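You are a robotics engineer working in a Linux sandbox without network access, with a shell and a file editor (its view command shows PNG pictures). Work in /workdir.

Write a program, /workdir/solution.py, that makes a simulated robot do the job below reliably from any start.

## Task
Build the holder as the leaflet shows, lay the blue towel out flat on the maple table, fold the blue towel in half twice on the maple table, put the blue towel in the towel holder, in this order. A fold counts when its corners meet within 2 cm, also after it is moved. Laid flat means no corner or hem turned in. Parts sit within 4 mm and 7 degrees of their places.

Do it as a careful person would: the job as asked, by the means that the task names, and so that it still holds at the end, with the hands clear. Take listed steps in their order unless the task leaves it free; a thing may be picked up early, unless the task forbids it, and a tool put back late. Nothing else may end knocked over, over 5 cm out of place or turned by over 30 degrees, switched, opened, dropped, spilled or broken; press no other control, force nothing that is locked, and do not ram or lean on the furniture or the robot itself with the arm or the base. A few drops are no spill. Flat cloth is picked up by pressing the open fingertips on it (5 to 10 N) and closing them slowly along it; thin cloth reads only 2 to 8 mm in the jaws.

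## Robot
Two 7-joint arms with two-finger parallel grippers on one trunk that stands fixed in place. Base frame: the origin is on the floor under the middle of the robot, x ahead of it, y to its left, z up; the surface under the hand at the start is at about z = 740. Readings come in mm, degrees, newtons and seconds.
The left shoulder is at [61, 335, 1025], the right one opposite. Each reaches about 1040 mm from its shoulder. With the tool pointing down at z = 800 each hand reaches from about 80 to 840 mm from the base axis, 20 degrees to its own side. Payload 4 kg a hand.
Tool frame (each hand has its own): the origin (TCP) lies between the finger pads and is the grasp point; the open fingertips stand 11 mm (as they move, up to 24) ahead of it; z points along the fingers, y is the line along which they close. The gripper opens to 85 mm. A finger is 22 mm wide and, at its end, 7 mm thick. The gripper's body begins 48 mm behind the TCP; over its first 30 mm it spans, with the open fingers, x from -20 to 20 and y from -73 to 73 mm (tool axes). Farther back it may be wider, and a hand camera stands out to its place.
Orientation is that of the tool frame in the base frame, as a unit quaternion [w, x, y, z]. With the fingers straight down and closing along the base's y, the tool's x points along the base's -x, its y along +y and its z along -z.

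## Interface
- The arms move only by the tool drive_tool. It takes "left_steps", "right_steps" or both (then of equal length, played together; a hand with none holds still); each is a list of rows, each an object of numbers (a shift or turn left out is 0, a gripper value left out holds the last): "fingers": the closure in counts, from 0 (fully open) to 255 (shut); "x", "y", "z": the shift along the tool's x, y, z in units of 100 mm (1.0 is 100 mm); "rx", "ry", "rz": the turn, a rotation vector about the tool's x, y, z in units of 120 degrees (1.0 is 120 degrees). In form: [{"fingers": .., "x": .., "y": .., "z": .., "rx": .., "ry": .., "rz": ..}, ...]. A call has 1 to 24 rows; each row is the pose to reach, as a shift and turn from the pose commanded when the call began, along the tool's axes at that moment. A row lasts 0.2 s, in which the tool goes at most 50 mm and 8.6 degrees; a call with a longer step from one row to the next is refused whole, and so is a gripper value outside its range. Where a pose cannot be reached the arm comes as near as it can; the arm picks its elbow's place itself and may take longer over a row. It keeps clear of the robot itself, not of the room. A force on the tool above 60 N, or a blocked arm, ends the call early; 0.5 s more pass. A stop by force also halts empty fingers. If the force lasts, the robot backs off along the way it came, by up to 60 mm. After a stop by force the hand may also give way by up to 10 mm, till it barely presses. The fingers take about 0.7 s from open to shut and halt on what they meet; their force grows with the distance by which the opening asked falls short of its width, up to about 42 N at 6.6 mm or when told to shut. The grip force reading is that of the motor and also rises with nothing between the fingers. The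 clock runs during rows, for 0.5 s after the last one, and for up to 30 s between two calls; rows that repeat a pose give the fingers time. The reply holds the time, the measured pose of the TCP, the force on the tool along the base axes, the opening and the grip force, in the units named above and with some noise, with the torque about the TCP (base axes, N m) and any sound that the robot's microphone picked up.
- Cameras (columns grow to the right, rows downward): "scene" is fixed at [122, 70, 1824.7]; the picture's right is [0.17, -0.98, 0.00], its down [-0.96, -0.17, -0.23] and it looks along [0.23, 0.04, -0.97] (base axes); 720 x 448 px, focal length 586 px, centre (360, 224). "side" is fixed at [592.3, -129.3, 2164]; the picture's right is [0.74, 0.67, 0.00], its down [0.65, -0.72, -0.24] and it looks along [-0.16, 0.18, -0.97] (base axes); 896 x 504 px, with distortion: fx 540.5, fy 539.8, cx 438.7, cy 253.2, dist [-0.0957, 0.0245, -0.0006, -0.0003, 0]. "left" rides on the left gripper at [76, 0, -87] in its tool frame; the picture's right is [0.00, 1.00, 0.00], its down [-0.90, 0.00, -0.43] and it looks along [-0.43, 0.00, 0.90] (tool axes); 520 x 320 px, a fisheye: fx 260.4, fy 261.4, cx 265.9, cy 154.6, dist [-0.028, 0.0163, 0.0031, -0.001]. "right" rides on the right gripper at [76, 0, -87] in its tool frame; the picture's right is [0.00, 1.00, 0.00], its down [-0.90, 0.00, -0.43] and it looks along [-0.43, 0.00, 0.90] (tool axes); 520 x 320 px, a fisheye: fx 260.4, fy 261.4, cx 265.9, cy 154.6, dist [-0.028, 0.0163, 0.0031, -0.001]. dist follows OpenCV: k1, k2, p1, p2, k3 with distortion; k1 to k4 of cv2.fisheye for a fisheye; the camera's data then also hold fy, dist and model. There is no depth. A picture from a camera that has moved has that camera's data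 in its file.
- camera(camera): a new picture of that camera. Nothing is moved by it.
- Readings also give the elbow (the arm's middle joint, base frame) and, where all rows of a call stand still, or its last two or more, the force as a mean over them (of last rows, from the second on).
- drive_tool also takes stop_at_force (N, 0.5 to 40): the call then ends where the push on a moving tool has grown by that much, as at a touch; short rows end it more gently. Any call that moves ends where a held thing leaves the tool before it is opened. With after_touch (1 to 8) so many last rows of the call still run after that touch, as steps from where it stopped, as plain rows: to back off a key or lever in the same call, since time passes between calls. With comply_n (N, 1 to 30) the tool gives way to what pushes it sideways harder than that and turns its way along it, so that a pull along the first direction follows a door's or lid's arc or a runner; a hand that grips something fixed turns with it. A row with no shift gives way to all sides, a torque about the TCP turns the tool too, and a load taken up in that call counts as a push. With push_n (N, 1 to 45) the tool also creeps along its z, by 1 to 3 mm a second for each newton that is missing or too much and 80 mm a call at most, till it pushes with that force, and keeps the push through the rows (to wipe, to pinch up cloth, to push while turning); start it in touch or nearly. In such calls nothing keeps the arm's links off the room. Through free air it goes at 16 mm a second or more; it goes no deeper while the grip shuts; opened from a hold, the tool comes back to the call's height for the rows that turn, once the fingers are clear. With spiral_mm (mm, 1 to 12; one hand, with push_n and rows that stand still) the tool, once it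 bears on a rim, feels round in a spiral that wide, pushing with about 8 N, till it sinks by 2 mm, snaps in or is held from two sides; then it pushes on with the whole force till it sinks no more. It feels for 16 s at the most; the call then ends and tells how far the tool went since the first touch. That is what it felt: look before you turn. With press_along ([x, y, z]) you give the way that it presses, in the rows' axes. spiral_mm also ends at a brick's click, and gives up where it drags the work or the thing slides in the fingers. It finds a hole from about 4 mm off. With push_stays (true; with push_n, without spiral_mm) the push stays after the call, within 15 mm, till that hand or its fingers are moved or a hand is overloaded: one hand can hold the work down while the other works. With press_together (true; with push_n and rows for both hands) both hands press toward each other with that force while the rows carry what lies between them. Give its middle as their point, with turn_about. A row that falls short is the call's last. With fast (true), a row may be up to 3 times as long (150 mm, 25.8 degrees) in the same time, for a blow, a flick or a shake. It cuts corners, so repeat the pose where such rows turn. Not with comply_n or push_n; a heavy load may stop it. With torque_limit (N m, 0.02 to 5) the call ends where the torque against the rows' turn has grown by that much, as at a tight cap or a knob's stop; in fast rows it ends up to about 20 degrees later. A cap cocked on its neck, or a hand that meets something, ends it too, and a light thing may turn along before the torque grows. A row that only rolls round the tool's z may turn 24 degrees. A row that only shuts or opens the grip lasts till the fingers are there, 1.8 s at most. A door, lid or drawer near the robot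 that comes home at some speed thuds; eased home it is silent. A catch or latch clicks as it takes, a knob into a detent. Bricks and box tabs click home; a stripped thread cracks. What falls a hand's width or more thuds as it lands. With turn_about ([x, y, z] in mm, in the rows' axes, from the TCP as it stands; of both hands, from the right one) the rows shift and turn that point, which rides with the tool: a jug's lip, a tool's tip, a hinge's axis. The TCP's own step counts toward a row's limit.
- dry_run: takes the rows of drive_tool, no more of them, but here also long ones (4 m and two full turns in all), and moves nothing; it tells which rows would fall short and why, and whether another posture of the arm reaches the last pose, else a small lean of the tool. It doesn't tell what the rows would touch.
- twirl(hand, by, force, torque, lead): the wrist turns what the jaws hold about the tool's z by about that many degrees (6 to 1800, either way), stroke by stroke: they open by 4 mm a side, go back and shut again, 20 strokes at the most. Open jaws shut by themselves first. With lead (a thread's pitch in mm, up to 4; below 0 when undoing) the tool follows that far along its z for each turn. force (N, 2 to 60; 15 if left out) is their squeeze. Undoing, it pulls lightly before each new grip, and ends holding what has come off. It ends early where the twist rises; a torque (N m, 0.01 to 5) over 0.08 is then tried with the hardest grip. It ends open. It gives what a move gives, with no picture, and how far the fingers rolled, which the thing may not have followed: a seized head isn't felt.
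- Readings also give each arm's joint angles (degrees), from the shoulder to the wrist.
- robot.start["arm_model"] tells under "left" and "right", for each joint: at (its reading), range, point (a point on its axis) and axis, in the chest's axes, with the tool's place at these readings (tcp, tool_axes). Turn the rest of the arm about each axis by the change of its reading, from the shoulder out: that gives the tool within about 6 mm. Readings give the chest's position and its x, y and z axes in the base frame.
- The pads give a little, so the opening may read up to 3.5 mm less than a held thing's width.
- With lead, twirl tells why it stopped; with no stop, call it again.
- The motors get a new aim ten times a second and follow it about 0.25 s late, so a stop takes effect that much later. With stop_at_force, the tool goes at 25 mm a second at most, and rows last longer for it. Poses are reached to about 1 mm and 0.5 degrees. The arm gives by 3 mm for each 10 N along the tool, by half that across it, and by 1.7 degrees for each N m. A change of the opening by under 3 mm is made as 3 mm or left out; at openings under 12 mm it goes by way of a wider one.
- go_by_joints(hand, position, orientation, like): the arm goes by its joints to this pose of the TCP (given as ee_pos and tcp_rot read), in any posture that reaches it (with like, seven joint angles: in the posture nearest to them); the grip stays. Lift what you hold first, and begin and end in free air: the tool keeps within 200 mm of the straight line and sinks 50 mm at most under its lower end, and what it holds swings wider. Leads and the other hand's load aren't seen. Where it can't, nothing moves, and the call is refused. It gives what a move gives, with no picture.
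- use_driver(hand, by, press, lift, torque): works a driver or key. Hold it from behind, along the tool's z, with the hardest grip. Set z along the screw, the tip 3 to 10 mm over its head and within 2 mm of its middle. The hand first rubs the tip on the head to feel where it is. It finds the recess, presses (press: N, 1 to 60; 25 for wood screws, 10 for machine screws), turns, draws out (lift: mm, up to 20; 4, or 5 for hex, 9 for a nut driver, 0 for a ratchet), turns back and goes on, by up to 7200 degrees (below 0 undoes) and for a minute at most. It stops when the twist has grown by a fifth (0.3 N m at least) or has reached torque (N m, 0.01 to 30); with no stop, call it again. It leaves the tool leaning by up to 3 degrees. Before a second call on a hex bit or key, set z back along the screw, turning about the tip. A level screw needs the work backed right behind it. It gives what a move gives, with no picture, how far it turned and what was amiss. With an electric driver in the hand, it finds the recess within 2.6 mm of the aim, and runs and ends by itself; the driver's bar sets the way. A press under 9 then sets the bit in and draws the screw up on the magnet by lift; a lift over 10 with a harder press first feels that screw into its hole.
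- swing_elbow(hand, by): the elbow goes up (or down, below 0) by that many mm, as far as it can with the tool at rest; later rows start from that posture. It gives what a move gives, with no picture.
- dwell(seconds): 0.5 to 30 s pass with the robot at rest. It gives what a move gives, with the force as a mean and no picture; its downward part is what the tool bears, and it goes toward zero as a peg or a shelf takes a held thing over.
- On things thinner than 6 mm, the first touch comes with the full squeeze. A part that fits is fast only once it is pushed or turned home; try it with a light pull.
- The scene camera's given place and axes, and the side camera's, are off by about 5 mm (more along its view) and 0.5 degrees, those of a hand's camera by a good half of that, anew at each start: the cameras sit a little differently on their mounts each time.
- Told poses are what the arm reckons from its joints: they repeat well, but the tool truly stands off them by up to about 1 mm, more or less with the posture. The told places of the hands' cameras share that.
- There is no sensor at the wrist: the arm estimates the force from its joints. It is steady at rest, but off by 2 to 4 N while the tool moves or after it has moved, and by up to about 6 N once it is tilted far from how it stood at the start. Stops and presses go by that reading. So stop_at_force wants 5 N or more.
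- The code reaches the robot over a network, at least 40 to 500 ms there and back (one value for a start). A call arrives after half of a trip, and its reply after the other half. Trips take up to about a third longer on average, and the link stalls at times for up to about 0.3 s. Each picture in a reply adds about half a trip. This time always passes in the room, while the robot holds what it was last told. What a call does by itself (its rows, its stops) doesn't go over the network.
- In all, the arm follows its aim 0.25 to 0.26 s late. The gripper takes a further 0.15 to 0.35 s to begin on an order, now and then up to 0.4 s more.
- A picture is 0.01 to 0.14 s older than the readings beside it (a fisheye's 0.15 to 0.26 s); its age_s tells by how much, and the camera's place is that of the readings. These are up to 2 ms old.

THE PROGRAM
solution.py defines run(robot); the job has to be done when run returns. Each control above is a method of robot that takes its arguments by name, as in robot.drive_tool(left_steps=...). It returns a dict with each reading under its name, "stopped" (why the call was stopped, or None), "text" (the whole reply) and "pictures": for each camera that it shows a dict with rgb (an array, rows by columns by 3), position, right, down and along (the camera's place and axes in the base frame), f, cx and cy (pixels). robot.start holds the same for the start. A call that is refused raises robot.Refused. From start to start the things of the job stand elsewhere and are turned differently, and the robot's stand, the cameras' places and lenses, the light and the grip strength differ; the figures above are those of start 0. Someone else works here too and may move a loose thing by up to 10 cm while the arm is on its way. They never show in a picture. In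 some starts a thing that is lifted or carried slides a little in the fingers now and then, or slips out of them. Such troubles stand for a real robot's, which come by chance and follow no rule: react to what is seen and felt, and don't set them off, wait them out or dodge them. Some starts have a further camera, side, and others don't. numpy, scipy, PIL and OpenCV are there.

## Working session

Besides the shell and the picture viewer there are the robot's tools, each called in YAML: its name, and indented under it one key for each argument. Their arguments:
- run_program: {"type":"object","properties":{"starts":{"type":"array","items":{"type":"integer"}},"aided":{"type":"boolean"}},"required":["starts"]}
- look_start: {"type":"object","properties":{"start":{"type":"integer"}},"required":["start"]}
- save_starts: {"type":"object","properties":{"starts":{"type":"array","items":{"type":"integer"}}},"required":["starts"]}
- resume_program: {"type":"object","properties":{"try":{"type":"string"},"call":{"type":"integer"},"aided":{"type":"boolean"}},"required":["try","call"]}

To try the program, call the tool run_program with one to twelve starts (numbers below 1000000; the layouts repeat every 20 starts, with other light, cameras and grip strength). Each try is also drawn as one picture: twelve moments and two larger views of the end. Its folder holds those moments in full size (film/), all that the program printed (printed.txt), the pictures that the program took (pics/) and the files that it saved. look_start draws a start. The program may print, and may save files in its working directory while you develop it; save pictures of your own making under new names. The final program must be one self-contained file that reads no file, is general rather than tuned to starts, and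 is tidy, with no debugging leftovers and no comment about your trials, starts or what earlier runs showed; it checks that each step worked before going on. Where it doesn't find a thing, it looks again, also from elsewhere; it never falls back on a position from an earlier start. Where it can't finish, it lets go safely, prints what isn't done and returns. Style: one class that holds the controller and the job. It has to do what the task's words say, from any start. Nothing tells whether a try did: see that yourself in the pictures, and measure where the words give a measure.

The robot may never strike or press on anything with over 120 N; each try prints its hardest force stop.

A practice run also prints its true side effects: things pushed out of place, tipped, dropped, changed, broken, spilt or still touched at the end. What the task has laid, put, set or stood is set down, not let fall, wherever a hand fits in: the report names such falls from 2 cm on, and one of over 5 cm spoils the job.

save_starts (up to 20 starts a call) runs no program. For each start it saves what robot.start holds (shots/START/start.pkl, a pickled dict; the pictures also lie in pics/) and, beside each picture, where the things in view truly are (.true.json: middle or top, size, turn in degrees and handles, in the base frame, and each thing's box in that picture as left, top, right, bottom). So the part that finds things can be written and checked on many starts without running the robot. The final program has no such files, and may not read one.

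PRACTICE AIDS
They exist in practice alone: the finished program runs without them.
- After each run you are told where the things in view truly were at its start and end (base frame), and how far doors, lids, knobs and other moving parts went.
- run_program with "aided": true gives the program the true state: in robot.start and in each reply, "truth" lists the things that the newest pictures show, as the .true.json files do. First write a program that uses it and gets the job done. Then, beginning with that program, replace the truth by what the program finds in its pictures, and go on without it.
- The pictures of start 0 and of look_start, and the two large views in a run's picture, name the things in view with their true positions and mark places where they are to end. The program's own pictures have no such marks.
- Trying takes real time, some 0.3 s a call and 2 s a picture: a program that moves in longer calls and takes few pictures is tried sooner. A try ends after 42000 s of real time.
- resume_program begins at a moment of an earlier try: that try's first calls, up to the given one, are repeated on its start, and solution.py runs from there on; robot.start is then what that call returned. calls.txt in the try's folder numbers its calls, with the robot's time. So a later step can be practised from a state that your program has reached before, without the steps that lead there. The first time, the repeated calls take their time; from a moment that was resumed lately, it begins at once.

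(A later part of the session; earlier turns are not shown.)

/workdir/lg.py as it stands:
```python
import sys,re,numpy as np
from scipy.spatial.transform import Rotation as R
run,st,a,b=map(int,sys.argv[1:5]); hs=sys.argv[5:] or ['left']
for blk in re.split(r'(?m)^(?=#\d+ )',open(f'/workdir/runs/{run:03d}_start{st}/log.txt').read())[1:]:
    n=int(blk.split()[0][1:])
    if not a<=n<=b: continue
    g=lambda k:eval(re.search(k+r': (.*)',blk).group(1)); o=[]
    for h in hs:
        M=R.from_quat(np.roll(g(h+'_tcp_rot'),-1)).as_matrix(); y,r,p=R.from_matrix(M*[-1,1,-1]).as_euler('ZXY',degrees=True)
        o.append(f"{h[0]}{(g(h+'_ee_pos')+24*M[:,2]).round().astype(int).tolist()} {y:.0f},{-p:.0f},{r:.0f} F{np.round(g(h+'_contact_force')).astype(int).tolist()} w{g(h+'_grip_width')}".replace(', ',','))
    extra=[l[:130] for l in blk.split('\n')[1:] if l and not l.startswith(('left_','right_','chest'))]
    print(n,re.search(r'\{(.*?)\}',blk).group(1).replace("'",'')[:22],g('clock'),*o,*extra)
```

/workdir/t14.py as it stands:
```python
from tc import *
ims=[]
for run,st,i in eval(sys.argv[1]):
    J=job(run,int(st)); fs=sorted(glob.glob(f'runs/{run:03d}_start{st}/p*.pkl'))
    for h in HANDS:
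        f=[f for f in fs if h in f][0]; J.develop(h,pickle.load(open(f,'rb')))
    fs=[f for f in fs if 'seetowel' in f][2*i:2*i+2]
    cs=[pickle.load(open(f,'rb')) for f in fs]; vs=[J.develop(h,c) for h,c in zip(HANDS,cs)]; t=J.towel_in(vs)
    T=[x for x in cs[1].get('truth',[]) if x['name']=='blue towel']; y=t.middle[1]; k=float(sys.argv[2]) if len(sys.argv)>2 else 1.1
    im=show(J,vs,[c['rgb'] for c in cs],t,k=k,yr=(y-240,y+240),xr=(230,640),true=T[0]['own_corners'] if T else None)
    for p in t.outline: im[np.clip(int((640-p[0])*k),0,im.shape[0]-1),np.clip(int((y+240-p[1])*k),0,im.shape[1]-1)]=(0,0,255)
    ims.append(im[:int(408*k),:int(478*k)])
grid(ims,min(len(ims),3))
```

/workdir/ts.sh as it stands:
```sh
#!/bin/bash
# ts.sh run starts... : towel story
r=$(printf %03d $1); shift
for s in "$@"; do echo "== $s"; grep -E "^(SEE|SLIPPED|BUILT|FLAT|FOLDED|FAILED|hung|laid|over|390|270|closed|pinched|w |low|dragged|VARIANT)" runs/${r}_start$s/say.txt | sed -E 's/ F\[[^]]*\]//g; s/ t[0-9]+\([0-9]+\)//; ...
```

```bash
cd /workdir; ./ts.sh 48 128 129 130 131 132 133 | cut -c1-260
```

```text
== 128
SEE p13 stray 40 sides [159 244 108 223] | open 0.27 top 811 L 96 171 S 103 196 D 272 68 [[458,-4,1],[402,83,1],[352,247,1],[470,91,1]] #28 
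270.0 [362 248] 0.40 [468 92] 1.00 #28 ; closed #34 w85.1 w6.4; pinched #35 w85.1 w2.3; closed #40 w4.4 w2.3; pinched #41 w2.8 w2.3; SEE p15 stray 20 sides [232 392 234 378] | open 0.84 top 776 L 395 364 S 179 189 D 432 411 [[519,-89,1],[342,-65,1],[330,299,1]
390.0 [516 304] 1.00 [516 -88] 1.00 #57 ; closed #62 w2.8 w3.9; pinched #63 w2.8 w2.8; SEE p17 stray 7 sides [268 394 277 393] | open 1.0 top 749 L 389 390 S 270 275 D 477 473 [[532,-75,1],[262,-72,1],[261,318,4],[536,314,1]] #81 
FLAT #81 ; closed #86 w5.3 w5.3; pinched #87 w2.3 w2.3; hung open 0.11 top 893 L 395 390 S 14 8 D 396 389 [[404,-78,15],[392,-72,19],[392,318,16],[399,317,13]] #88 
low #91 w2.3 w2.3; SEE p19 stray 10 sides [132 398 135 398] | open 0.51 top 759 L 398 389 S 11 8 D 396 391 [[355,-78,1],[347,-71,1],[346,318,5],[353,320,1]] #99 
VARIANT {'left': 13, 'right': 28} #99 ; closed #104 w7.1 w7.1; pinched #105 w3.7 w5.3; hung open 0.06 top 959 L 15 20 S 9 5 D 20 16 [[352,121,16],[351,120,25],[356,139,23],[354,135,20]] #106 
low #109 w3.7 w6.0; SEE p21 stray 14 sides [197 147 194 137] | open 0.26 top 759 L 11 13 S 8 6 D 16 11 [[343,30,2],[340,37,5],[350,44,1],[351,38,2]] #117 
FOLDED #117 ; VARIANT (True, 48, 14, 0) #117 ; closed #123 w85.1 w8.1; pinched #124 w85.1 w2.1; hung open 0.14 top 997 L 79 73 S 140 116 D 91 176 [[459,160,10],[368,146,115],[380,178,51],[466,238,1]] #125 
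laid open 0.19 top 789 L 94 66 S 146 123 D 101 122 [[493,48,1],[350,78,9],[395,31,19],[458,135,1]] #128 
w #128 w2.1; SEE p23 stray 14 sides [167 124 216 98] | open 0.2 top 794 L 94 69 S 142 122 D 99 114 [[495,51,1],[357,85,6],[399,32,18],[458,137,1]] #137 
VARIANT (False, 32, 10, 0) #137 ; closed #143 w85.1 w3.9; pinched #144 w85.1 w2.3; hung open 0.15 top 983 L 127 15 S 126 139 D 122 153 [[464,142,1],[357,181,56],[363,192,48],[469,269,1]] #145 
laid open 0.24 top 801 L 138 54 S 175 99 D 133 91 [[490,117,2],[335,37,9],[387,36,22],[352,126,1]] #148 
w #148 w2.3; SEE p25 stray 23 sides [189 142 134 201] | open 0.24 top 799 L 138 53 S 175 97 D 132 89 [[490,117,2],[334,39,8],[386,37,20],[352,126,1]] #157 
VARIANT (True, 32, 14, 0) #157 ; closed #163 w85.1 w2.3; pinched #164 w85.1 w2.1; hung open 0.13 top 993 L 113 86 S 115 92 D 69 177 [[436,110,15],[359,130,98],[426,164,56],[482,212,1]] #165 
laid open 0.21 top 784 L 150 53 S 100 100 D 66 133 [[432,-17,1],[363,55,1],[415,47,6],[475,127,1]] #168 
w #168 w2.1; SEE p27 stray 69 sides [118 209 127 253] | open 0.23 top 784 L 155 50 S 99 97 D 74 129 [[430,-18,1],[367,59,1],[416,54,6],[474,131,1]] #177 
== 129
SEE p13 stray 38 sides [161 240 105 222] | open 0.27 top 811 L 96 171 S 103 196 D 272 68 [[458,46,1],[402,133,1],[352,297,1],[470,141,1]] #28 
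270.0 [360 298] 0.40 [466 140] 1.00 #28 ; closed #34 w85.1 w2.4; pinched #35 w85.1 w2.4; closed #40 w2.4 w2.4; pinched #41 w2.4 w2.4; SEE p15 stray 7 sides [167 386 226 376] | open 0.71 top 773 L 391 380 S 166 232 D 445 419 [[500,-43,1],[335,-30,13],[283,346,1
390.0 [512 342] 1.00 [496 -42] 1.00 #57 ; closed #62 w2.9 w2.9; pinched #63 w2.9 w2.9; SEE p17 stray 17 sides [408 272 350 271] | open 0.95 top 758 L 307 393 S 272 241 D 464 396 [[539,-10,1],[267,-24,3],[272,369,9],[501,295,1]] #81 
dragged #86 w0.0 w0.0; SEE p19 stray 17 sides [221 371 308 413] | open 0.9 top 754 L 373 393 S 230 270 D 472 435 [[387,-44,1],[170,-3,-62],[187,383,8],[450,324,1]] #93 
390.0 [446 322] 0.96 [382 -44] 0.98 #93 ; closed #98 w11.7 w2.9; pinched #99 w11.7 w2.9; SEE p21 stray 15 sides [400 272 377 276] | open 0.99 top 755 L 358 394 S 268 255 D 464 451 [[545,-18,1],[278,-44,1],[262,350,9],[517,339,1]] #117 
dragged #122 w0.0 w0.0; SEE p23 stray 13 sides [400 235 378 236] | open 0.83 top 753 L 359 390 S 237 228 D 452 428 [[408,-26,1],[176,-37,-48],[166,353,-46],[388,332,1]] #129 
390.0 [168 358] 1.00 [172 -46] 1.00 #129 ; closed #134 w2.4 w2.4; pinched #135 w2.4 w2.4; FAILED RuntimeError('the towel did not come to lie flat') #144 w53.7 w54.3
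== 130
SEE p13 stray 37 sides [162 236 109 226] | open 0.27 top 811 L 96 171 S 103 196 D 272 68 [[458,46,1],[402,133,1],[352,297,1],[470,141,1]] #28 
270.0 [356 300] 0.40 [468 140] 1.00 #28 ; closed #34 w85.2 w2.5; pinched #35 w85.2 w2.5; closed #40 w7.1 w2.5; pinched #41 w2.5 w2.5; SEE p15 stray 24 sides [224 385 251 379] | open 0.85 top 771 L 392 346 S 257 247 D 464 428 [[520,-58,1],[268,-8,1],[279,338,4]
390.0 [524 332] 1.00 [518 -56] 1.00 #57 ; closed #62 w7.1 w2.8; pinched #63 w2.5 w2.8; SEE p17 stray 4 sides [271 390 275 392] | open 0.99 top 750 L 391 389 S 272 266 D 480 468 [[529,-58,1],[257,-44,1],[269,345,10],[535,333,1]] #81 
FLAT #81 ; closed #86 w2.8 w2.5; pinched #87 w2.8 w2.5; hung open 0.12 top 892 L 393 391 S 11 15 D 399 385 [[397,-56,14],[390,-48,18],[386,343,21],[398,337,15]] #88 
low #91 w2.8 w2.5; SEE p19 stray 12 sides [397 134 395 135] | open 0.5 top 758 L 398 389 S 10 10 D 398 389 [[352,-57,1],[347,-48,2],[350,341,11],[350,341,1]] #99 
VARIANT {'left': 13, 'right': 28} #99 ; closed #104 w4.0 w6.8; pinched #105 w3.7 w5.9; hung open 0.06 top 957 L 17 29 S 16 15 D 29 24 [[355,137,10],[347,136,24],[353,164,21],[359,153,12]] #106 
low #109 w3.7 w6.5; SEE p21 stray 11 sides [200 139 197 138] | open 0.26 top 771 L 10 9 S 12 18 D 15 18 [[351,52,2],[345,61,7],[348,67,1],[361,55,1]] #117 
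FOLDED #117 ; VARIANT (False, 32, 10, 0) #117 ; closed #123 w85.2 w4.7; pinched #124 w85.2 w4.3; hung open 0.07 top 984 L 18 27 S 9 10 D 23 24 [[353,225,42],[353,220,49],[343,245,49],[352,243,44]] #125 
laid open 0.25 top 767 L 12 17 S 6 16 D 20 9 [[334,44,1],[335,48,5],[330,64,1],[342,53,1]] #128 
w #128 w4.3; SEE p23 stray 5 sides [135 200 140 195] | open 0.26 top 761 L 11 16 S 5 16 D 18 9 [[333,46,1],[335,49,5],[330,64,1],[342,53,1]] #137 
VARIANT (True, 32, 14, 0) #137 ; closed #143 w85.2 w1.9; pinched #144 w85.2 w1.9; hung open 0.15 top 995 L 47 103 S 146 84 D 107 155 [[442,149,13],[342,173,117],[379,231,41],[443,194,1]] #145 
laid open 0.22 top 792 L 129 56 S 157 95 D 110 144 [[444,-12,1],[327,93,1],[381,78,1],[469,115,2]] #148 
w #148 w1.9; SEE p25 stray 40 sides [191 127 208 150] | open 0.23 top 798 L 145 55 S 156 97 D 115 146 [[441,-20,1],[327,86,1],[382,79,1],[469,122,1]] #157 
VARIANT (False, 48, 18, 1) #157 ; closed #163 w85.2 w4.3; pinched #164 w85.2 w3.7; hung open 0.12 top 999 L 45 153 S 163 89 D 77 200 [[420,123,29],[333,114,167],[352,159,22],[438,154,1]] #165 
laid open 0.2 top 790 L 111 11 S 175 106 D 166 116 [[430,29,1],[339,178,7],[348,173,4],[448,139,1]] #168 
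w #168 w3.1; SEE p27 stray 26 sides [203 120 185 120] | open 0.21 top 783 L 106 20 S 182 109 D 164 121 [[430,34,1],[338,190,13],[343,173,3],[447,139,1]] #177 
== 131
SEE p13 stray 40 sides [161 237 108 231] | open 0.27 top 811 L 96 171 S 103 196 D 272 68 [[458,46,1],[402,133,1],[352,297,1],[470,141,1]] #28 
270.0 [360 300] 0.40 [468 140] 1.00 #28 ; closed #34 w85.2 w2.4; pinched #35 w85.2 w2.4; closed #40 w2.8 w2.4; pinched #41 w2.8 w2.4; SEE p15 stray 17 sides [274 380 255 389] | open 0.93 top 755 L 387 369 S 259 258 D 476 438 [[536,-43,1],[278,-22,1],[261,346,1
dragged #62 w0.0 w0.0; SEE p17 stray 15 sides [404 239 379 228] | open 0.77 top 746 L 391 377 S 215 222 D 455 428 [[397,-45,1],[187,-31,-43],[171,345,-63],[384,346,1]] #69 
390.0 [384 340] 0.80 [396 -44] 0.99 #69 ; closed #74 w2.4 w2.4; pinched #75 w2.4 w2.4; SEE p19 stray 4 sides [275 387 274 394] | open 0.99 top 749 L 389 394 S 269 267 D 478 471 [[528,-45,1],[259,-41,1],[263,353,7],[530,344,1]] #93 
FLAT #93 ; closed #98 w2.4 w2.4; pinched #99 w2.4 w2.4; hung open 0.14 top 894 L 390 389 S 11 12 D 398 381 [[395,-44,16],[392,-35,21],[398,354,18],[407,346,17]] #100 
low #103 w2.4 w2.4; SEE p21 stray 11 sides [136 392 135 400] | open 0.5 top 757 L 397 392 S 9 9 D 400 389 [[351,-49,1],[347,-41,1],[346,351,9],[350,348,1]] #111 
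VARIANT {'right': 68} #112 ; closed #117 w84.8 w2.4; pinched #118 w84.8 w2.4; hung open 0.09 top 963 L 43 48 S 14 57 D 55 48 [[386,132,6],[379,135,18],[358,178,17],[412,166,3]] #119 
low #122 w84.8 w2.4; SEE p23 stray 16 sides [200 156 198 135] | open 0.28 top 772 L 37 26 S 11 68 D 36 45 [[371,55,1],[364,63,1],[344,79,1],[408,56,1]] #129 
FOLDED #129 ; VARIANT (False, 32, 10, 0) #129 ; closed #135 stopped w84.8 w4.0; pinched #136 w84.8 w4.0; hung open 0.28 top 773 L 37 22 S 13 67 D 35 46 [[371,63,1],[363,73,1],[345,86,1],[408,62,1]] #137 
laid open 0.28 top 773 L 37 23 S 13 68 D 35 46 [[371,63,1],[363,73,1],[344,86,1],[408,62,1]] #140 
w #140 w4.0; SEE p25 stray 18 sides [206 157 202 133] | open 0.28 top 772 L 38 15 S 20 68 D 34 53 [[369,66,1],[357,82,1],[344,89,1],[407,63,1]] #149 
VARIANT (True, 32, 14, 0) #149 ; closed #155 w84.8 w1.6; pinched #156 w84.8 w1.6; hung open 0.14 top 998 L 32 110 S 130 82 D 51 145 [[437,234,4],[387,187,114],[391,247,22],[468,229,1]] #157 
laid open 0.24 top 783 L 52 35 S 80 97 D 49 121 [[401,65,1],[330,102,1],[353,75,1],[450,83,1]] #160 
w #160 w1.6; SEE p27 stray 41 sides [177 151 177 168] | open 0.25 top 781 L 56 49 S 83 98 D 44 124 [[398,66,1],[331,115,1],[354,72,3],[451,84,1]] #169 
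VARIANT (False, 48, 18, 1) #169 ; closed #175 w84.8 w2.0; pinched #176 w84.8 w2.0; hung open 0.18 top 966 L 57 194 S 199 95 D 39 212 [[395,67,1],[354,147,178],[356,67,1],[450,82,1]] #177 
laid open 0.23 top 798 L 59 141 S 164 93 D 48 150 [[402,47,1],[367,207,2],[358,66,2],[450,82,1]] #180 
w #180 w2.0; SEE p29 stray 36 sides [169 124 174 231] | open 0.25 top 797 L 59 148 S 175 93 D 48 165 [[402,47,1],[351,214,1],[358,66,2],[450,82,1]] #189 
== 132
SEE p13 stray 32 sides [161 204 130 229] | open 0.27 top 811 L 96 171 S 103 196 D 272 68 [[458,46,1],[402,133,1],[352,297,1],[470,141,1]] #30 
270.0 [364 298] 0.40 [468 140] 1.00 #30 ; closed #36 w85.3 w2.4; pinched #37 w85.3 w2.4; closed #42 w2.8 w2.4; pinched #43 w2.8 w2.4; SEE p15 stray 16 sides [237 386 224 380] | open 0.81 top 777 L 389 349 S 202 198 D 414 425 [[498,-56,1],[297,-32,4],[317,316,1
390.0 [512 332] 0.99 [496 -54] 1.00 #59 ; closed #64 w2.4 w2.4; pinched #65 w2.4 w2.4; SEE p17 stray 8 sides [270 386 275 392] | open 0.98 top 749 L 387 388 S 265 264 D 471 468 [[527,-41,1],[262,-36,1],[268,352,9],[532,346,1]] #83 
FLAT #83 ; closed #88 w6.4 w2.4; pinched #89 w2.4 w2.4; hung open 0.13 top 893 L 393 388 S 15 14 D 397 384 [[402,-43,16],[391,-34,19],[395,354,20],[407,350,14]] #90 
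low #93 w2.4 w2.4; SEE p19 stray 9 sides [396 132 393 134] | open 0.5 top 759 L 395 385 S 13 10 D 394 386 [[354,-44,1],[345,-35,1],[346,350,10],[351,351,1]] #101 
VARIANT {'left': 13, 'right': 28} #101 ; closed #106 w8.0 w5.6; pinched #107 w3.2 w2.4; hung open 0.1 top 958 L 79 23 S 51 114 D 58 115 [[395,141,1],[358,152,35],[353,173,26],[464,179,1]] #108 
low #111 w3.6 w2.8; SEE p21 stray 37 sides [213 190 192 134] | open 0.31 top 779 L 102 10 S 58 145 D 68 137 [[401,48,1],[355,83,1],[346,88,1],[491,95,1]] #119 
FOLDED #119 ; VARIANT (True, 32, 14, 0) #119 ; closed #125 w85.3 w2.0; pinched #126 w85.3 w2.0; hung open 0.15 top 999 L 18 116 S 137 129 D 125 153 [[452,225,10],[391,164,117],[348,260,69],[456,240,1]] #127 
laid open 0.23 top 798 L 69 25 S 114 99 D 104 120 [[451,66,1],[342,98,9],[359,115,1],[456,135,1]] #130 
w #130 w2.0; SEE p23 stray 43 sides [143 179 153 223] | open 0.26 top 798 L 69 22 S 115 100 D 106 119 [[450,66,1],[341,104,1],[358,118,5],[456,135,1]] #139 
VARIANT (False, 48, 18, 1) #139 ; closed #145 w85.3 w2.8; pinched #146 w85.3 w2.8; hung open 0.13 top 974 L 17 18 S 126 135 D 121 142 [[449,164,1],[354,223,59],[359,208,68],[465,157,1]] #147 
laid open 0.24 top 782 L 13 36 S 134 142 D 134 145 [[460,149,5],[340,89,2],[329,123,3],[466,160,4]] #150 
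w #150 w2.8; SEE p25 stray 23 sides [177 98 194 213] | open 0.26 top 780 L 13 34 S 130 140 D 132 141 [[460,149,4],[340,98,3],[329,130,6],[466,161,3]] #160 
VARIANT (True, 48, 14, 0) #160 ; closed #166 w85.3 w3.6; pinched #167 w85.3 w2.8; hung open 0.15 top 996 L 55 46 S 117 64 D 83 109 [[445,148,60],[360,217,101],[404,215,87],[462,200,65]] #168 
laid open 0.27 top 782 L 48 29 S 137 105 D 113 132 [[453,35,17],[338,108,6],[366,106,1],[467,80,11]] #171 
w #171 w2.8; SEE p27 stray 39 sides [176 140 211 178] | open 0.29 top 786 L 45 31 S 138 108 D 113 138 [[456,40,16],[334,104,6],[365,105,1],[470,82,11]] #180 
== 133
SEE p13 stray 34 sides [160 211 124 228] | open 0.27 top 811 L 96 171 S 103 196 D 272 68 [[458,146,1],[402,233,1],[352,397,1],[470,241,1]] #28 
270.0 [360 398] 0.40 [468 240] 1.00 #28 ; closed #34 w85.3 w2.4; pinched #35 w85.3 w2.4; closed #40 w7.1 w2.4; pinched #41 w6.8 w2.4; SEE p15 stray 24 sides [368 141 391 225] | open 0.67 top 773 L 390 373 S 166 223 D 436 418 [[494,60,1],[330,79,13],[301,451,1]
390.0 [522 446] 0.98 [494 62] 1.00 #57 ; closed #62 w2.4 w2.7; pinched #63 w2.4 w2.7; SEE p17 stray 7 sides [269 391 276 391] | open 0.99 top 752 L 393 391 S 269 269 D 480 472 [[529,57,1],[260,69,2],[269,460,12],[538,450,1]] #81 
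FLAT #81 ; closed #86 w2.4 w2.4; pinched #87 w2.4 w2.4; hung open 0.13 top 893 L 394 392 S 19 14 D 400 387 [[396,61,14],[379,69,17],[392,461,23],[403,455,16]] #88 
low #91 w2.4 w2.4; SEE p19 stray 10 sides [400 130 396 132] | open 0.51 top 759 L 399 392 S 10 11 D 399 392 [[352,59,1],[346,66,4],[350,458,12],[350,458,1]] #99 
VARIANT {'right': 68} #100 ; closed #105 w85.3 w2.4; pinched #106 w85.3 w2.4; hung open 0.08 top 964 L 31 41 S 20 52 D 45 46 [[404,259,3],[394,251,19],[369,283,17],[419,286,3]] #107 
low #110 w85.3 w2.4; SEE p21 stray 18 sides [199 155 202 130] | open 0.28 top 770 L 36 14 S 26 53 D 36 45 [[444,163,1],[422,174,8],[411,178,1],[462,194,1]] #118 
FOLDED #118 ; VARIANT (True, 32, 14, 0) #118 ; closed #124 w85.3 w2.0; pinched #125 w85.3 w2.0; hung open 0.15 top 993 L 109 49 S 102 67 D 110 103 [[457,318,1],[398,335,82],[372,365,53],[400,410,12]] #126 
laid open 0.21 top 785 L 81 41 S 28 110 D 66 95 [[406,203,17],[384,189,7],[343,189,1],[402,282,1]] #129 
w #129 w2.0; SEE p23 stray 33 sides [188 135 226 89] | open 0.23 top 788 L 81 38 S 31 110 D 67 94 [[408,204,16],[381,192,8],[344,189,1],[402,283,1]] #139 
VARIANT (False, 48, 18, 1) #139 ; closed #145 w85.3 w6.8; pinched #146 w85.3 w3.1; hung open 0.14 top 975 L 41 66 S 79 121 D 103 103 [[380,331,2],[390,286,66],[325,280,72],[375,371,9]] #147 
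laid open 0.19 top 796 L 41 49 S 46 90 D 74 79 [[420,233,14],[399,199,37],[359,192,9],[405,269,1]] #150 
w #150 w3.1; SEE p25 stray 17 sides [155 141 209 93] | open 0.21 top 793 L 40 50 S 44 91 D 75 77 [[419,235,15],[398,202,36],[357,193,9],[405,270,1]] #160 
VARIANT (True, 48, 14, 0) #160 ; closed #166 w85.3 w8.5; pinched #167 w85.3 w3.1; hung open 0.16 top 1010 L 93 143 S 113 142 D 84 180 [[369,325,48],[356,338,159],[365,408,35],[448,295,10]] #168 
laid open 0.28 top 785 L 116 67 S 154 112 D 87 147 [[370,114,1],[327,262,1],[344,197,1],[456,191,7]] #171 
w #171 w3.1; SEE p27 stray 22 sides [201 146 187 161] | open 0.29 top 782 L 113 65 S 153 114 D 88 152 [[377,115,1],[318,256,1],[343,196,1],[457,194,7]] #181 
```

```bash
cd /workdir; for s in 134 135 136 137 139; do echo == $s; ./ts.sh 48 $s | sed -E 's/\[\[.*//; s/#[0-9]+ ?//g; s/w85\.[0-9]//g; s/SEE p[0-9]+//; s/open //' | cut -c1-200; done; ./ts.sh 48 138 | cut -c1-200;  python lg.py 48 138 40 56 left right | cut -c1-200
```

```text
== 134
== 134
 stray 40 sides [160 221 116 232] | 0.27 top 811 L 96 171 S 103 196 D 272 68 
270.0 [362 298] 0.40 [468 140] 1.00 ; closed  w2.4; pinched  w2.4; closed w3.8 w2.4; pinched w3.5 w2.4;  stray 19 sides [237 389 201 376] | 0.79 top 774 L 391 316 S 257 209 D 424 419 
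390.0 [514 346] 1.00 [518 -42] 1.00 ; closed w7.3 w7.3; pinched w2.4 w2.4;  stray 11 sides [271 386 277 393] | 0.98 top 754 L 388 388 S 267 268 D 472 471 
FLAT ; closed w3.5 w2.4; pinched w2.4 w2.4; hung 0.14 top 894 L 392 389 S 12 15 D 397 384 
low w2.4 w2.4;  stray 10 sides [133 398 133 391] | 0.5 top 761 L 395 386 S 12 12 D 395 386 
VARIANT {'left': 13, 'right': 28} ; closed w2.8 w4.5; pinched w2.8 w4.5; hung 0.06 top 959 L 16 24 S 30 17 D 25 35 
low w2.8 w4.9;  stray 15 sides [202 152 196 141] | 0.28 top 767 L 12 17 S 29 21 D 19 36 
FOLDED ; VARIANT (False, 48, 18, 1) ; closed  w3.1; pinched  w3.1; hung 0.06 top 973 L 30 36 S 25 19 D 48 27 
laid 0.23 top 778 L 33 33 S 26 19 D 49 27 
w w3.1;  stray 7 sides [140 180 136 182] | 0.25 top 777 L 32 33 S 27 19 D 48 26 
VARIANT (True, 48, 14, 0) ; closed  w2.4; pinched  w2.1; hung 0.16 top 998 L 155 96 S 136 160 D 141 177 
laid 0.26 top 785 L 199 51 S 131 171 D 107 124 
w w2.1;  stray 26 sides [191 182 171 156] | 0.27 top 790 L 198 49 S 135 170 D 111 125 
VARIANT (False, 32, 10, 0) ; closed  w0.7; pinched  w0.7; SLIPPED  w32.5;  stray 24 sides [212 136 205 142] | 0.27 top 786 L 178 60 S 144 149 D 101 106 
== 135
== 135
 stray 38 sides [161 230 112 230] | 0.27 top 811 L 96 171 S 103 196 D 272 68 
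270.0 [362 248] 0.40 [468 90] 1.00 ; closed  w2.4; pinched  w2.4; closed w2.9 w2.4; pinched w2.9 w2.4;  stray 13 sides [217 388 235 384] | 0.81 top 768 L 391 337 S 189 207 D 418 409 
390.0 [516 276] 1.00 [ 510 -112] 1.00 ; closed w6.4 w6.7; pinched w2.4 w2.4;  stray 10 sides [272 390 276 393] | 1.0 top 751 L 389 381 S 263 267 D 473 462 
FLAT ; closed w6.4 w6.7; pinched w2.9 w2.4; hung 0.13 top 892 L 393 382 S 23 13 D 396 380 
low w2.9 w2.9;  stray 13 sides [133 400 136 395] | 0.51 top 760 L 398 379 S 20 12 D 396 381 
VARIANT {'right': 68} ; closed  w6.1; pinched  w2.4; hung 0.09 top 957 L 26 73 S 32 28 D 49 50 
low  w2.4;  stray 12 sides [141 196 132 199] | 0.26 top 769 L 17 34 S 18 33 D 34 13 
FOLDED ; VARIANT (False, 48, 18, 1) ; closed  w6.4; pinched  w4.8; hung 0.09 top 982 L 32 71 S 29 38 D 65 48 
laid 0.24 top 786 L 30 54 S 30 49 D 67 16 
w w4.8;  stray 21 sides [198 141 194 135] | 0.26 top 784 L 30 55 S 29 49 D 68 16 
VARIANT (True, 48, 14, 0) ; closed  w9.9; pinched  w3.2; hung 0.14 top 1001 L 113 85 S 115 123 D 125 156 
laid 0.25 top 785 L 170 40 S 126 133 D 119 96 
w w2.9;  stray 36 sides [112 227 134 256] | 0.27 top 786 L 171 40 S 128 133 D 117 96 
VARIANT (False, 32, 10, 0) ; closed stopped  w8.3; pinched  w1.6; hung 0.26 top 787 L 164 50 S 120 133 D 89 91 
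laid 0.26 top 786 L 163 51 S 122 133 D 91 90 
w w4.5;  stray 41 sides [130 213 121 252] | 0.26 top 786 L 160 51 S 121 133 D 91 90 
== 136
== 136
 stray 39 sides [159 243 106 221] | 0.27 top 811 L 96 171 S 103 196 D 272 68 
270.0 [364 298] 0.40 [468 142] 1.00 ; closed  w4.7; pinched  w2.5; closed w2.5 w2.5; pinched w2.5 w2.5;  stray 7 sides [198 395 211 365] | 0.72 top 783 L 392 319 S 158 220 D 427 366 
390.0 [516 352] 1.00 [494 -34] 1.00 ; closed w5.8 w3.2; pinched w2.5 w2.9;  stray 7 sides [389 269 392 276] | 1.0 top 748 L 390 387 S 266 272 D 474 472 
FLAT ; closed w2.5 w3.6; pinched w2.5 w3.2; hung 0.13 top 892 L 393 384 S 9 12 D 392 385 
low w2.5 w3.2;  stray 8 sides [132 390 133 398] | 0.5 top 757 L 399 386 S 7 10 D 393 392 
VARIANT {'left': 13, 'right': 28} ; closed w4.0 w3.2; pinched w3.6 w2.9; hung 0.07 top 958 L 32 18 S 55 63 D 72 49 
low w3.6 w2.9;  stray 19 sides [162 207 142 211] | 0.3 top 770 L 37 32 S 54 90 D 85 66 
FOLDED ; VARIANT (True, 48, 14, 0) ; closed  w5.8; pinched  w5.0; hung 0.11 top 1000 L 29 90 S 39 51 D 57 54 
laid 0.23 top 778 L 30 55 S 36 23 D 34 42 
w w5.0;  stray 16 sides [144 207 139 169] | 0.26 top 775 L 30 53 S 35 23 D 34 42 
VARIANT (False, 32, 10, 0) ; closed  w2.5; pinched  w2.5; hung 0.08 top 989 L 30 40 S 63 60 D 85 43 
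laid 0.27 top 786 L 20 73 S 36 89 D 108 19 
w w2.5;  stray 13 sides [161 211 137 179] | 0.28 top 785 L 20 72 S 39 89 D 109 21 
VARIANT (True, 32, 14, 0) ; closed  w0.0; pinched  w0.0; SLIPPED  w32.0;  stray 23 sides [172 217 135 185] | 0.29 top 780 L 24 77 S 45 97 D 121 25 
== 137
== 137
 stray 38 sides [163 235 109 225] | 0.27 top 811 L 96 171 S 103 196 D 272 68 
270.0 [358 400] 0.40 [468 242] 1.00 ; closed  w7.2; pinched  w2.4; closed w8.0 w2.4; pinched w2.8 w2.4;  stray 8 sides [389 211 385 257] | 0.84 top 761 L 390 386 S 172 256 D 471 408 
390.0 [516 428] 1.00 [518 46] 1.00 ; closed w6.8 w7.2; pinched w2.4 w2.4;  stray 9 sides [270 379 276 398] | 0.99 top 753 L 378 393 S 269 268 D 473 466 
FLAT ; closed w6.4 w2.4; pinched w2.8 w2.4; hung 0.14 top 891 L 393 393 S 11 11 D 402 384 
low w2.8 w2.4;  stray 13 sides [131 395 136 401] | 0.5 top 760 L 398 392 S 12 10 D 402 388 
VARIANT {'right': 68} ; closed  w7.6; pinched  w2.4; hung 0.08 top 952 L 62 48 S 36 52 D 82 50 
low  w2.4;  stray 17 sides [202 157 203 133] | 0.28 top 775 L 28 31 S 38 68 D 68 46 
FOLDED ; VARIANT (True, 48, 14, 0) ; closed  w7.2; pinched  w2.4; hung 0.12 top 1000 L 45 93 S 29 53 D 96 47 
laid 0.24 top 776 L 17 25 S 41 53 D 50 36 
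w w2.4;  stray 15 sides [151 192 134 193] | 0.27 top 775 L 18 25 S 43 54 D 52 37 
VARIANT (False, 32, 10, 0) ; closed  w1.6; pinched  w1.6; hung 0.1 top 982 L 34 36 S 112 102 D 121 103 
laid 0.21 top 798 L 40 2 S 127 145 D 128 146 
w w1.6;  stray 21 sides [149 129 135 203] | 0.22 top 798 L 39 2 S 128 144 D 128 145 
VARIANT (True, 32, 14, 0) ; closed  w8.4; pinched  w1.6; hung 0.13 top 995 L 62 150 S 129 59 D 106 118 
laid 0.23 top 787 L 130 56 S 115 27 D 145 66 
w w1.6;  stray 61 sides [212 133 182 145] | 0.23 top 785 L 129 54 S 130 26 D 144 69 
== 139
== 139
 stray 36 sides [159 209 126 233] | 0.27 top 811 L 96 171 S 103 196 D 272 68 
270.0 [358 348] 0.40 [470 190] 1.00 ; closed  w2.4; pinched  w2.4; closed w7.2 w2.4; pinched w2.4 w2.4;  stray 14 sides [225 387 262 379] | 0.86 top 766 L 390 366 S 168 247 D 467 387 
390.0 [516 380] 1.00 [508 -6] 1.00 ; closed w2.9 w6.0; pinched w2.9 w2.4;  stray 9 sides [263 377 279 395] | 0.98 top 757 L 386 390 S 265 257 D 474 461 
FLAT ; closed w2.4 w6.0; pinched w2.4 w2.4; hung 0.13 top 892 L 389 389 S 10 20 D 398 380 
low w2.4 w2.4;  stray 8 sides [132 394 133 393] | 0.5 top 758 L 392 386 S 10 13 D 393 385 
VARIANT {'right': 68} ; closed  w2.4; pinched  w2.4; hung 0.08 top 959 L 31 46 S 14 37 D 50 38 
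low  w2.4;  stray 25 sides [152 202 138 188] | 0.28 top 780 L 36 44 S 11 65 D 55 37 
FOLDED ; VARIANT (False, 32, 10, 0) ; closed  w2.4; pinched  w2.4; hung 0.11 top 984 L 58 52 S 64 129 D 110 100 
laid 0.21 top 790 L 41 30 S 100 116 D 106 120 
w w2.4;  stray 23 sides [128 173 115 187] | 0.22 top 789 L 41 30 S 100 115 D 107 119 
VARIANT (True, 32, 14, 0) ; closed  w1.9; pinched  w1.9; hung 0.14 top 990 L 99 88 S 60 115 D 121 99 
laid 0.2 top 798 L 132 98 S 36 122 D 107 102 
w w1.6;  stray 31 sides [128 146 190 126] | 0.2 top 796 L 135 98 S 37 123 D 108 101 
VARIANT (False, 48, 18, 1) ; closed  w7.2; pinched  w1.9; hung 0.16 top 964 L 160 86 S 106 130 D 128 145 
laid 0.21 top 794 L 156 45 S 79 130 D 71 91 
w w1.9;  stray 66 sides [193 150 165 162] | 0.23 top 794 L 159 52 S 99 133 D 87 83 
== 138
SEE p13 stray 39 sides [159 236 109 227] | open 0.27 top 811 L 96 171 S 103 196 D 272 68 [[458,46,1],[402,133,1],[352,297,1],[470,141,1]] #30 
270.0 [360 300] 0.40 [468 142] 1.00 #30 ; closed #36 w85.3 w4.1; pinched #37 w85.3 w2.4; closed #42 w4.3 w2.4; pinched #43 w4.1 w2.4; 
40 stop_at_force: 9 79.5 l[359,280,740] -146,-0,0 F[0,2,3] w48.3 r[444,167,777] -156,0,-0 F[0,0,1] w2.4 left joints allow a turn about the tool's z of: [300.0, -200.0] stopped in row 6 (left hand): th
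41 push_n: 7 80.7 l[359,280,739] -146,-0,0 F[2,0,6] w48.9 r[444,167,777] -156,0,-0 F[0,0,1] w2.4 left joints allow a turn about the tool's z of: [300.0, -200.0]
42 push_n: 7 89.3 l[360,279,742] -146,-0,0 F[1,-2,7] w4.3 r[443,168,776] -156,0,-0 F[-3,2,1] w2.4 left joints allow a turn about the tool's z of: [300.0, -200.0]
43  90.8 l[359,281,780] -146,0,0 F[0,-1,-1] w4.1 r[444,167,777] -156,0,-0 F[-1,3,-1] w2.4 left joints allow a turn about the tool's z of: [300.0, -200.0]
44  95.0 l[331,135,1146] -90,16,-0 F[0,1,-1] w2.7 r[471,134,1146] -90,-17,1 F[0,2,0] w2.4 left joints allow a turn about the tool's z of: [360.0, -60.0] right joints allow a turn about the tool's z of
45 stop_at_force: 6 96.1 l[329,135,1146] -90,16,0 F[2,0,0] w2.7 r[471,136,1146] -91,-18,1 F[0,2,1] w2.4 left joints allow a turn about the tool's z of: [360.0, -60.0] right joints allow a turn about t
46  100.1 l[330,-123,1146] -90,16,-0 F[0,2,2] w2.7 r[470,-122,1146] -90,-16,0 F[0,1,0] w2.4 left joints allow a turn about the tool's z of: [310.0, -60.0] right joints allow a turn about the tool's z 
47  101.8 l[330,-124,1120] -90,16,-0 F[1,0,1] w2.7 r[470,-122,1120] -90,-16,0 F[-1,1,0] w2.4 left joints allow a turn about the tool's z of: [310.0, -60.0] right joints allow a turn about the tool's z
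48  107.2 l[330,249,866] -90,16,-0 F[1,-2,3] w2.7 r[471,249,866] -90,-16,0 F[1,1,1] w2.4 left joints allow a turn about the tool's z of: [230.0, -160.0] right joints allow a turn about the tool's z of
49  109.2 l[330,306,765] -90,16,-0 F[1,-1,2] w2.7 r[469,305,765] -90,-16,0 F[0,2,1] w2.4 left joints allow a turn about the tool's z of: [190.0, -180.0] right joints allow a turn about the tool's z of
50  111.0 l[345,307,747] -90,16,-0 F[0,0,3] w2.7 r[455,306,747] -90,-16,0 F[2,1,1] w2.4 left joints allow a turn about the tool's z of: [180.0, -170.0] right joints allow a turn about the tool's z of:
51 push_n: 4 112.1 l[345,306,747] -90,16,-0 F[-1,0,3] w2.7 r[455,306,745] -90,-16,1 F[-2,1,2] w2.4 left joints allow a turn about the tool's z of: [180.0, -170.0] right joints allow a turn about the t
52 push_n: 4 114.9 l[305,305,742] -91,16,-2 F[1,-1,4] w54.8 r[496,308,740] -90,-16,0 F[-2,1,4] w54.8 left joints allow a turn about the tool's z of: [180.0, -180.0] right joints allow a turn about the
53  116.3 l[305,304,812] -90,16,-0 F[-1,-1,1] w54.8 r[495,308,808] -90,-17,1 F[-1,2,0] w54.8 left joints allow a turn about the tool's z of: [200.0, -150.0] right joints allow a turn about the tool's 
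54  117.4 l[305,305,901] -90,16,-0 F[1,0,0] w54.3 r[494,308,897] -91,-19,3 F[0,1,-2] w54.8 left joints allow a turn about the tool's z of: [230.0, -130.0] right joints allow a turn about the tool's z 
```

```bash
cd /workdir; for r in 043 044 045; do echo "#### $r"; sed -n '/^def run/,$p' runs/${r}_start104/solution.py | cut -c1-220; done; sed -n '/def stow/,/def measures/p' runs/047_start120/solution.py; sed -n '/^def run/,$p' runs/047_start120/solution.py | cut -c1-200
```

```text
#### 043
def run(robot):
    J = Dev(Spy(robot)); J.cn('start'); J.say('at'); J.look('left')
    ends = {h: J.at[h] * [1, 1, 0, 1, 1, 1] + pose([0, 0, 740], 0) for h in HANDS}
    J.go(ends, step=8, stop_at_force=7); J.cn('down'); J.say('at')
    out = {'left': (0, 1), 'right': (0, -1)}
    for a, b in ((0, 18), (18, 36), (36, 54)):
        J.stroke(out, a, b, 4); J.cn(f'w{b}'); J.look('left')
    J.shift(HANDS, [0, 0, 70], step=20); J.cn('end'); J.look('left')
    print(open('say.txt').read())
#### 044
def run(robot):
    J = Dev(Spy(robot)); J.cn('start')
    ends = {h: J.at[h] * [0, 1, 0, 1, 1, 1] + pose([535, 0, 740], 0) for h in HANDS}
    J.lay(ends, np.array([1, 0]), 258, 50, 0.47); J.cn('laid'); J.say('at')
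    J.unpinch(ends, {'left': np.array([0, 1]), 'right': np.array([0, -1])}); J.cn('end')
    print(open('say.txt').read())
#### 045
def run(robot):
    J = Dev(Spy(robot)); J.load({'left': [0.4099646043625497, -2.3010515543556895, -1.374778936275143, -0.06264686184847376, -0.08486740359675209, -0.08947959262747954], 'right': [1.8969531947955618, 0.41605481676622597,
    open('mount.txt', 'w').write(repr({h: m.tolist() for h, m in J.mount.items()}))
    t = J.see_towel()
    J.fold(t, np.array([0, 1.]), np.array([t.middle[0], J.lane[0] + 290])); t = J.see_towel()
    J.fold(t, np.array([1., 0]), np.array([460, t.middle[1]])); t = J.see_towel()
    print(open('say.txt').read())
    def stow(self, towel, outward, width, inset, roll):
        """Pinch all layers at one end of the folded towel and lay it into the holder from the open end."""
        hand, toward, drop = 'right', heading(self.base.yaw), TOWEL[0] / 2 - width - inset
        edge = max((towel.corners + np.roll(towel.corners, -1, 0)) / 2, key=lambda middle: middle @ outward)
        outward = unit(edge - towel.middle)
        xy, place = edge - (width / 2 + inset) * outward, local(self.base, drop - 128)
        turn = wrap(self.base.yaw - bearing(outward))
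        yaw = wrap(self.base.yaw + 90, (self.easy_yaw(hand, place) + self.easy_yaw(hand, xy) + turn) / 2, 180)
        end = self.footing(hand, place, yaw, z=TABLE + BASE[2] + 3)
        aim = self.footing(hand, xy, yaw - turn)
        aim[5] = -roll * outward @ heading(aim[3] + 90)
        self.use(hand)
        self.pinch({hand: aim}, {hand: outward}, width)
        self.shift([hand], [0, 0, drop + 65], step=20)
        self.cn('hung'); self.say('w', [hand])
        self.go({hand: end + pose([*(-85 * toward), drop + 85], 0)}, step=22, ease=True)
        self.cn('over'); self.say('w', [hand])
        self.lay({hand: end}, toward, drop, 45)
        self.cn('laid'); self.say('w', [hand])
        self.held = {}
        self.go({hand: end + pose([0, 0, 3], 0)}, step=6)
        self.stroke({hand: toward}, 0, min(width, 70), 4)
        self.shift([hand], [0, 0, 90], step=20)


import pickle, time, sys
np.set_printoptions(precision=1, suppress=True, linewidth=200)
class Spy:
    def __init__(s, robot):
        s.r = robot; s.start = robot.start; s.n = 0; s.calls = 0; s.truth = robot.start.get('truth'); s.T = time.time(); s.last = None
        if 'left_ee_pos' not in s.start or 'chest position' not in s.start: s.start = s.dwell(seconds=0.5)
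    def camera(s, camera):
        r = s.r.camera(camera=camera); s.n += 1; s.calls += 1; c = dict(r['pictures'][camera])
        if 'truth' in r: c['truth'] = s.truth = r['truth']
        c['reading'] = s.last and {k: v for k, v in s.last.items() if k not in ('pictures', 'text', 'arm_model', 'truth')}
        pickle.dump(c, open(f'p{s.n:03d}_{camera}_{sys._getframe(2).f_code.co_name.replace("_", "")}.pkl', 'wb')); return r
    def __getattr__(s, name):
        def f(**k):
            r = getattr(s.r, name)(**k); s.calls += 1
            if 'left_ee_pos' in r: s.last = r
            with open('log.txt', 'a') as o: o.write(f"#{s.calls} {sys._getframe(1).f_code.co_name} { {a: b for a, b in k.items() if 'steps' not in a} } {r['text']}\n")
            return r
        return f
class Dev(TowelJob):
    def say(s, tag, hs=HANDS):
        r = s.reading
        with open('say.txt', 'a') as o: print(tag, f"#{s.robot.calls} t{r['clock']:.0f}({time.time()-s.robot.T:.0f})", (r['stopped'] or '')[:7], *[f"{h[0]}: {s.tip(h)} F{r[h+'_contact_force']} w{r[h+'_grip_width']}" for h in hs], file=o)
    inject = 0; rng = None
    def play(s, paths, widths=None, **k):
        h = next(iter(paths)); who = sys._getframe(3).f_code.co_name + sys._getframe(4).f_code.co_name
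        if s.inject and h in s.held and s.held[h] > 2 and not k and not widths and len(paths[h]) > 4:
            s.rng = s.rng or np.random.default_rng(int(s.robot.start['left_ee_pos'][0] * 1000 + s.robot.start['pictures']['left']['f'] * 100))
            if s.rng.random() < 0.3:
                s.inject -= 1; i = int(s.rng.integers(2, len(paths[h]))); w = s.held.pop(h) + 6
                TowelJob.play(s, {h: paths[h][:i + 1]}, {h: [0] * (i - 1) + [w + 12] * 2}); s.say('INJECT', [h]); s.held = {}
                raise InterruptedError(s.tip(h)[:2])
        return TowelJob.play(s, paths, widths, **k)
    def true(s, name, cam=None):
        if cam: s.robot.camera(cam)
        return [t for t in s.robot.truth if t['name'] == name]
    def layout(s):
        B = s.true('slat board')[0]['centre']
        L = [(360,461),(397,461),(392,469),(395,462),(367,467),(367,461),(390,461),(380,465),(380,415),(371,460),(369,470),(405,469),(380,468),(364,569),(359,466),(409,411),(384,466),(372,567),(396,462),(385,520)]
        return int(np.argmin(np.linalg.norm(np.array(L) - B[:2], axis=1)))
    def towel_in(s, views, *a):
        t = TowelJob.towel_in(s, views, *a); T = s.true('blue towel') if s.robot.truth else []
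        m = f'SEE p{s.robot.n} ' + (f'stray {t.stray:.0f} sides {t.sides.round()} mid {t.middle.round()}' if t else 'none')
        if T:
            C = np.array(T[0]['own_corners']); d = lambda i, j: round(float(np.linalg.norm(C[i] - C[j])))
            m += f" | open {T[0]['lies_open']} top {T[0]['top_z']:.0f} L {d(0,3)} {d(1,2)} S {d(0,1)} {d(2,3)} D {d(0,2)} {d(1,3)} {(C - [0,0,740]).astype(int).tolist()}".replace(', ', ',')
        s.say(m, []); return t
    def cn(s, tag='', cam='scene'):
        r = s.robot.r.camera(camera=cam); T = [t for t in r['truth'] if t['name'] == 'blue towel']
        if not T: s.say(tag + ' unseen', []); return None
        C = np.array(T[0]['own_corners']); d = lambda i, j: round(float(np.linalg.norm(C[i] - C[j])))
        s.say(f"{tag} open {T[0]['lies_open']} top {T[0]['top_z']:.0f} L {d(0,3)} {d(1,2)} S {d(0,1)} {d(2,3)} D {d(0,2)} {d(1,3)} {(C - [0,0,740]).astype(int).tolist()}".replace(', ', ','), []); return C
    def load(s, mounts):
        s.mount = {h: np.array(m) for h, m in mounts.items()}; s.robot.truth = s.robot.r.camera(camera='scene')['truth']
        B = [t for t in s.true('towel holder') if 'centre' in t][0]; s.base = standing(BASE, B['centre'][:2], TABLE, B['yaw'] + 90)
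def run(robot):
    J = Dev(Spy(robot)); k = J.layout(); J.say(f'layout {k}', []); J.moves = 6
    try:
        try: J.build_holder(); J.say('BUILT', [])
        except RuntimeError as e: J.say(f'FAILED {e!r}'); J.set_down()
        finally: open('mount.txt', 'w').write(repr({h: m.tolist() for h, m in J.mount.items()}))
        t = J.flatten(); J.say('FLAT', [])
        J.fold(t, np.array([0, 1.]), np.array([t.middle[0], J.lane[0] + 290]), PINCH, 1.0, -3); t = J.see_towel()
        for _ in range(2):
            try: J.fold(t, np.array([1., 0]), np.array([450, t.middle[1]]), 66, 3.0); break
            except InterruptedError: J.say('SLIPPED'); J.set_down(); t = J.see_towel()
        t = J.see_towel(); J.say('FOLDED', [])
        side, w, inset, roll = [(1, 84, 10, 0), (1, 70, -8, 3.5), (-1, 84, 10, 0), (1, 84, 10, 0), (1, 70, -8, 3.5), (-1, 70, -8, 3.5)][k % 6]
        J.say(f'VARIANT {side} {w} {inset}', [])
        J.stow(t, np.array([0, side]), w, inset, roll)
        J.travel({'right': J.vantage('right', J.base.middle[:2], 1100, -180)}, widths={'right': OPEN}, hold=1); J.towel_in([J.look('right')], 765)
    except (RuntimeError, InterruptedError) as e: J.say(f'FAILED {e!r}'); print('FAILED', e)
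def run(robot):
    J = Dev(Spy(robot)); k = J.layout(); J.say(f'layout {k}', []); J.moves = 6
    try:
        try: J.build_holder(); J.say('BUILT', [])
        except RuntimeError as e: J.say(f'FAILED {e!r}'); J.set_down()
        finally: open('mount.txt', 'w').write(repr({h: m.tolist() for h, m in J.mount.items()}))
        t = J.flatten(); J.say('FLAT', [])
        J.fold(t, np.array([0, 1.]), np.array([t.middle[0], J.lane[0] + 290]), PINCH, 1.0, -3); t = J.see_towel()
        for _ in range(2):
            try: J.fold(t, np.array([1., 0]), np.array([450, t.middle[1]]), 66, 3.0); break
            except InterruptedError: J.say('SLIPPED'); J.set_down(); t = J.see_towel()
        t = J.see_towel(); J.say('FOLDED', [])
        side, w, inset, roll = [(1, 84, 10, 0), (1, 70, -8, 3.5), (-1, 84, 10, 0), (1, 84, 10, 0), (1, 70, -8, 3.5), (-1, 70, -8, 3.5)][k % 6]
        J.say(f'VARIANT {side} {w} {inset}', [])
        J.stow(t, np.array([0, side]), w, inset, roll)
        J.travel({'right': J.vantage('right', J.base.middle[:2], 1100, -180)}, widths={'right': OPEN}, hold=1); J.towel_in([J.look('right')], 765)
    except (RuntimeError, InterruptedError) as e: J.say(f'FAILED {e!r}'); print('FAILED', e)
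```

```bash
cd /workdir; python t14.py "[(48,128,3),(48,128,4),(48,130,4),(48,130,5),(48,134,4),(48,136,4)]" 1.0; ls runs/048_start128/; tail -3 runs/048_start128/calls.txt | cut -c1-200; sed -n '95,122p' runs/048_start128/calls.txt | cut -c1-100
```

```text
calls.txt
film
film.png
log.txt
mount.txt
p001_right_findbase.pkl
p002_right_findbase.pkl
p003_right_calibrate.pkl
p004_right_calibrate.pkl
p005_right_calibrate.pkl
p006_right_calibrate.pkl
p007_left_findbase.pkl
p008_left_calibrate.pkl
p009_left_calibrate.pkl
p010_left_calibrate.pkl
p011_left_calibrate.pkl
p012_left_seetowel.pkl
p013_right_seetowel.pkl
p014_left_seetowel.pkl
p015_right_seetowel.pkl
p016_left_seetowel.pkl
p017_right_seetowel.pkl
p018_left_seetowel.pkl
p019_right_seetowel.pkl
p020_left_seetowel.pkl
p021_right_seetowel.pkl
p022_left_seetowel.pkl
p023_right_seetowel.pkl
p024_left_seetowel.pkl
p025_right_seetowel.pkl
p026_left_seetowel.pkl
p027_right_seetowel.pkl
pics
printed.txt
say.txt
solution.py
183 475.5 s drive_tool
184 476.0 s camera
185 476.8 s camera
95 240.8 s drive_tool
96 244.3 s drive_tool
97 245.8 s drive_tool
98 249.4 s drive_tool
99 249.9 s camera
100 250.7 s camera
101 256.8 s drive_tool
102 258.6 s drive_tool
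103 261.6 s drive_tool
104 263.2 s drive_tool
105 272.6 s drive_tool
106 274.7 s drive_tool
107 277.3 s drive_tool
108 277.8 s camera
109 281.6 s drive_tool
110 283.1 s drive_tool
111 287.8 s drive_tool
112 289.4 s drive_tool
113 291.2 s drive_tool
114 293.4 s drive_tool
115 296.0 s drive_tool
116 301.7 s drive_tool
117 304.7 s drive_tool
118 305.1 s camera
119 305.9 s camera
120 309.9 s drive_tool
121 313.5 s drive_tool
122 315.1 s drive_tool
```

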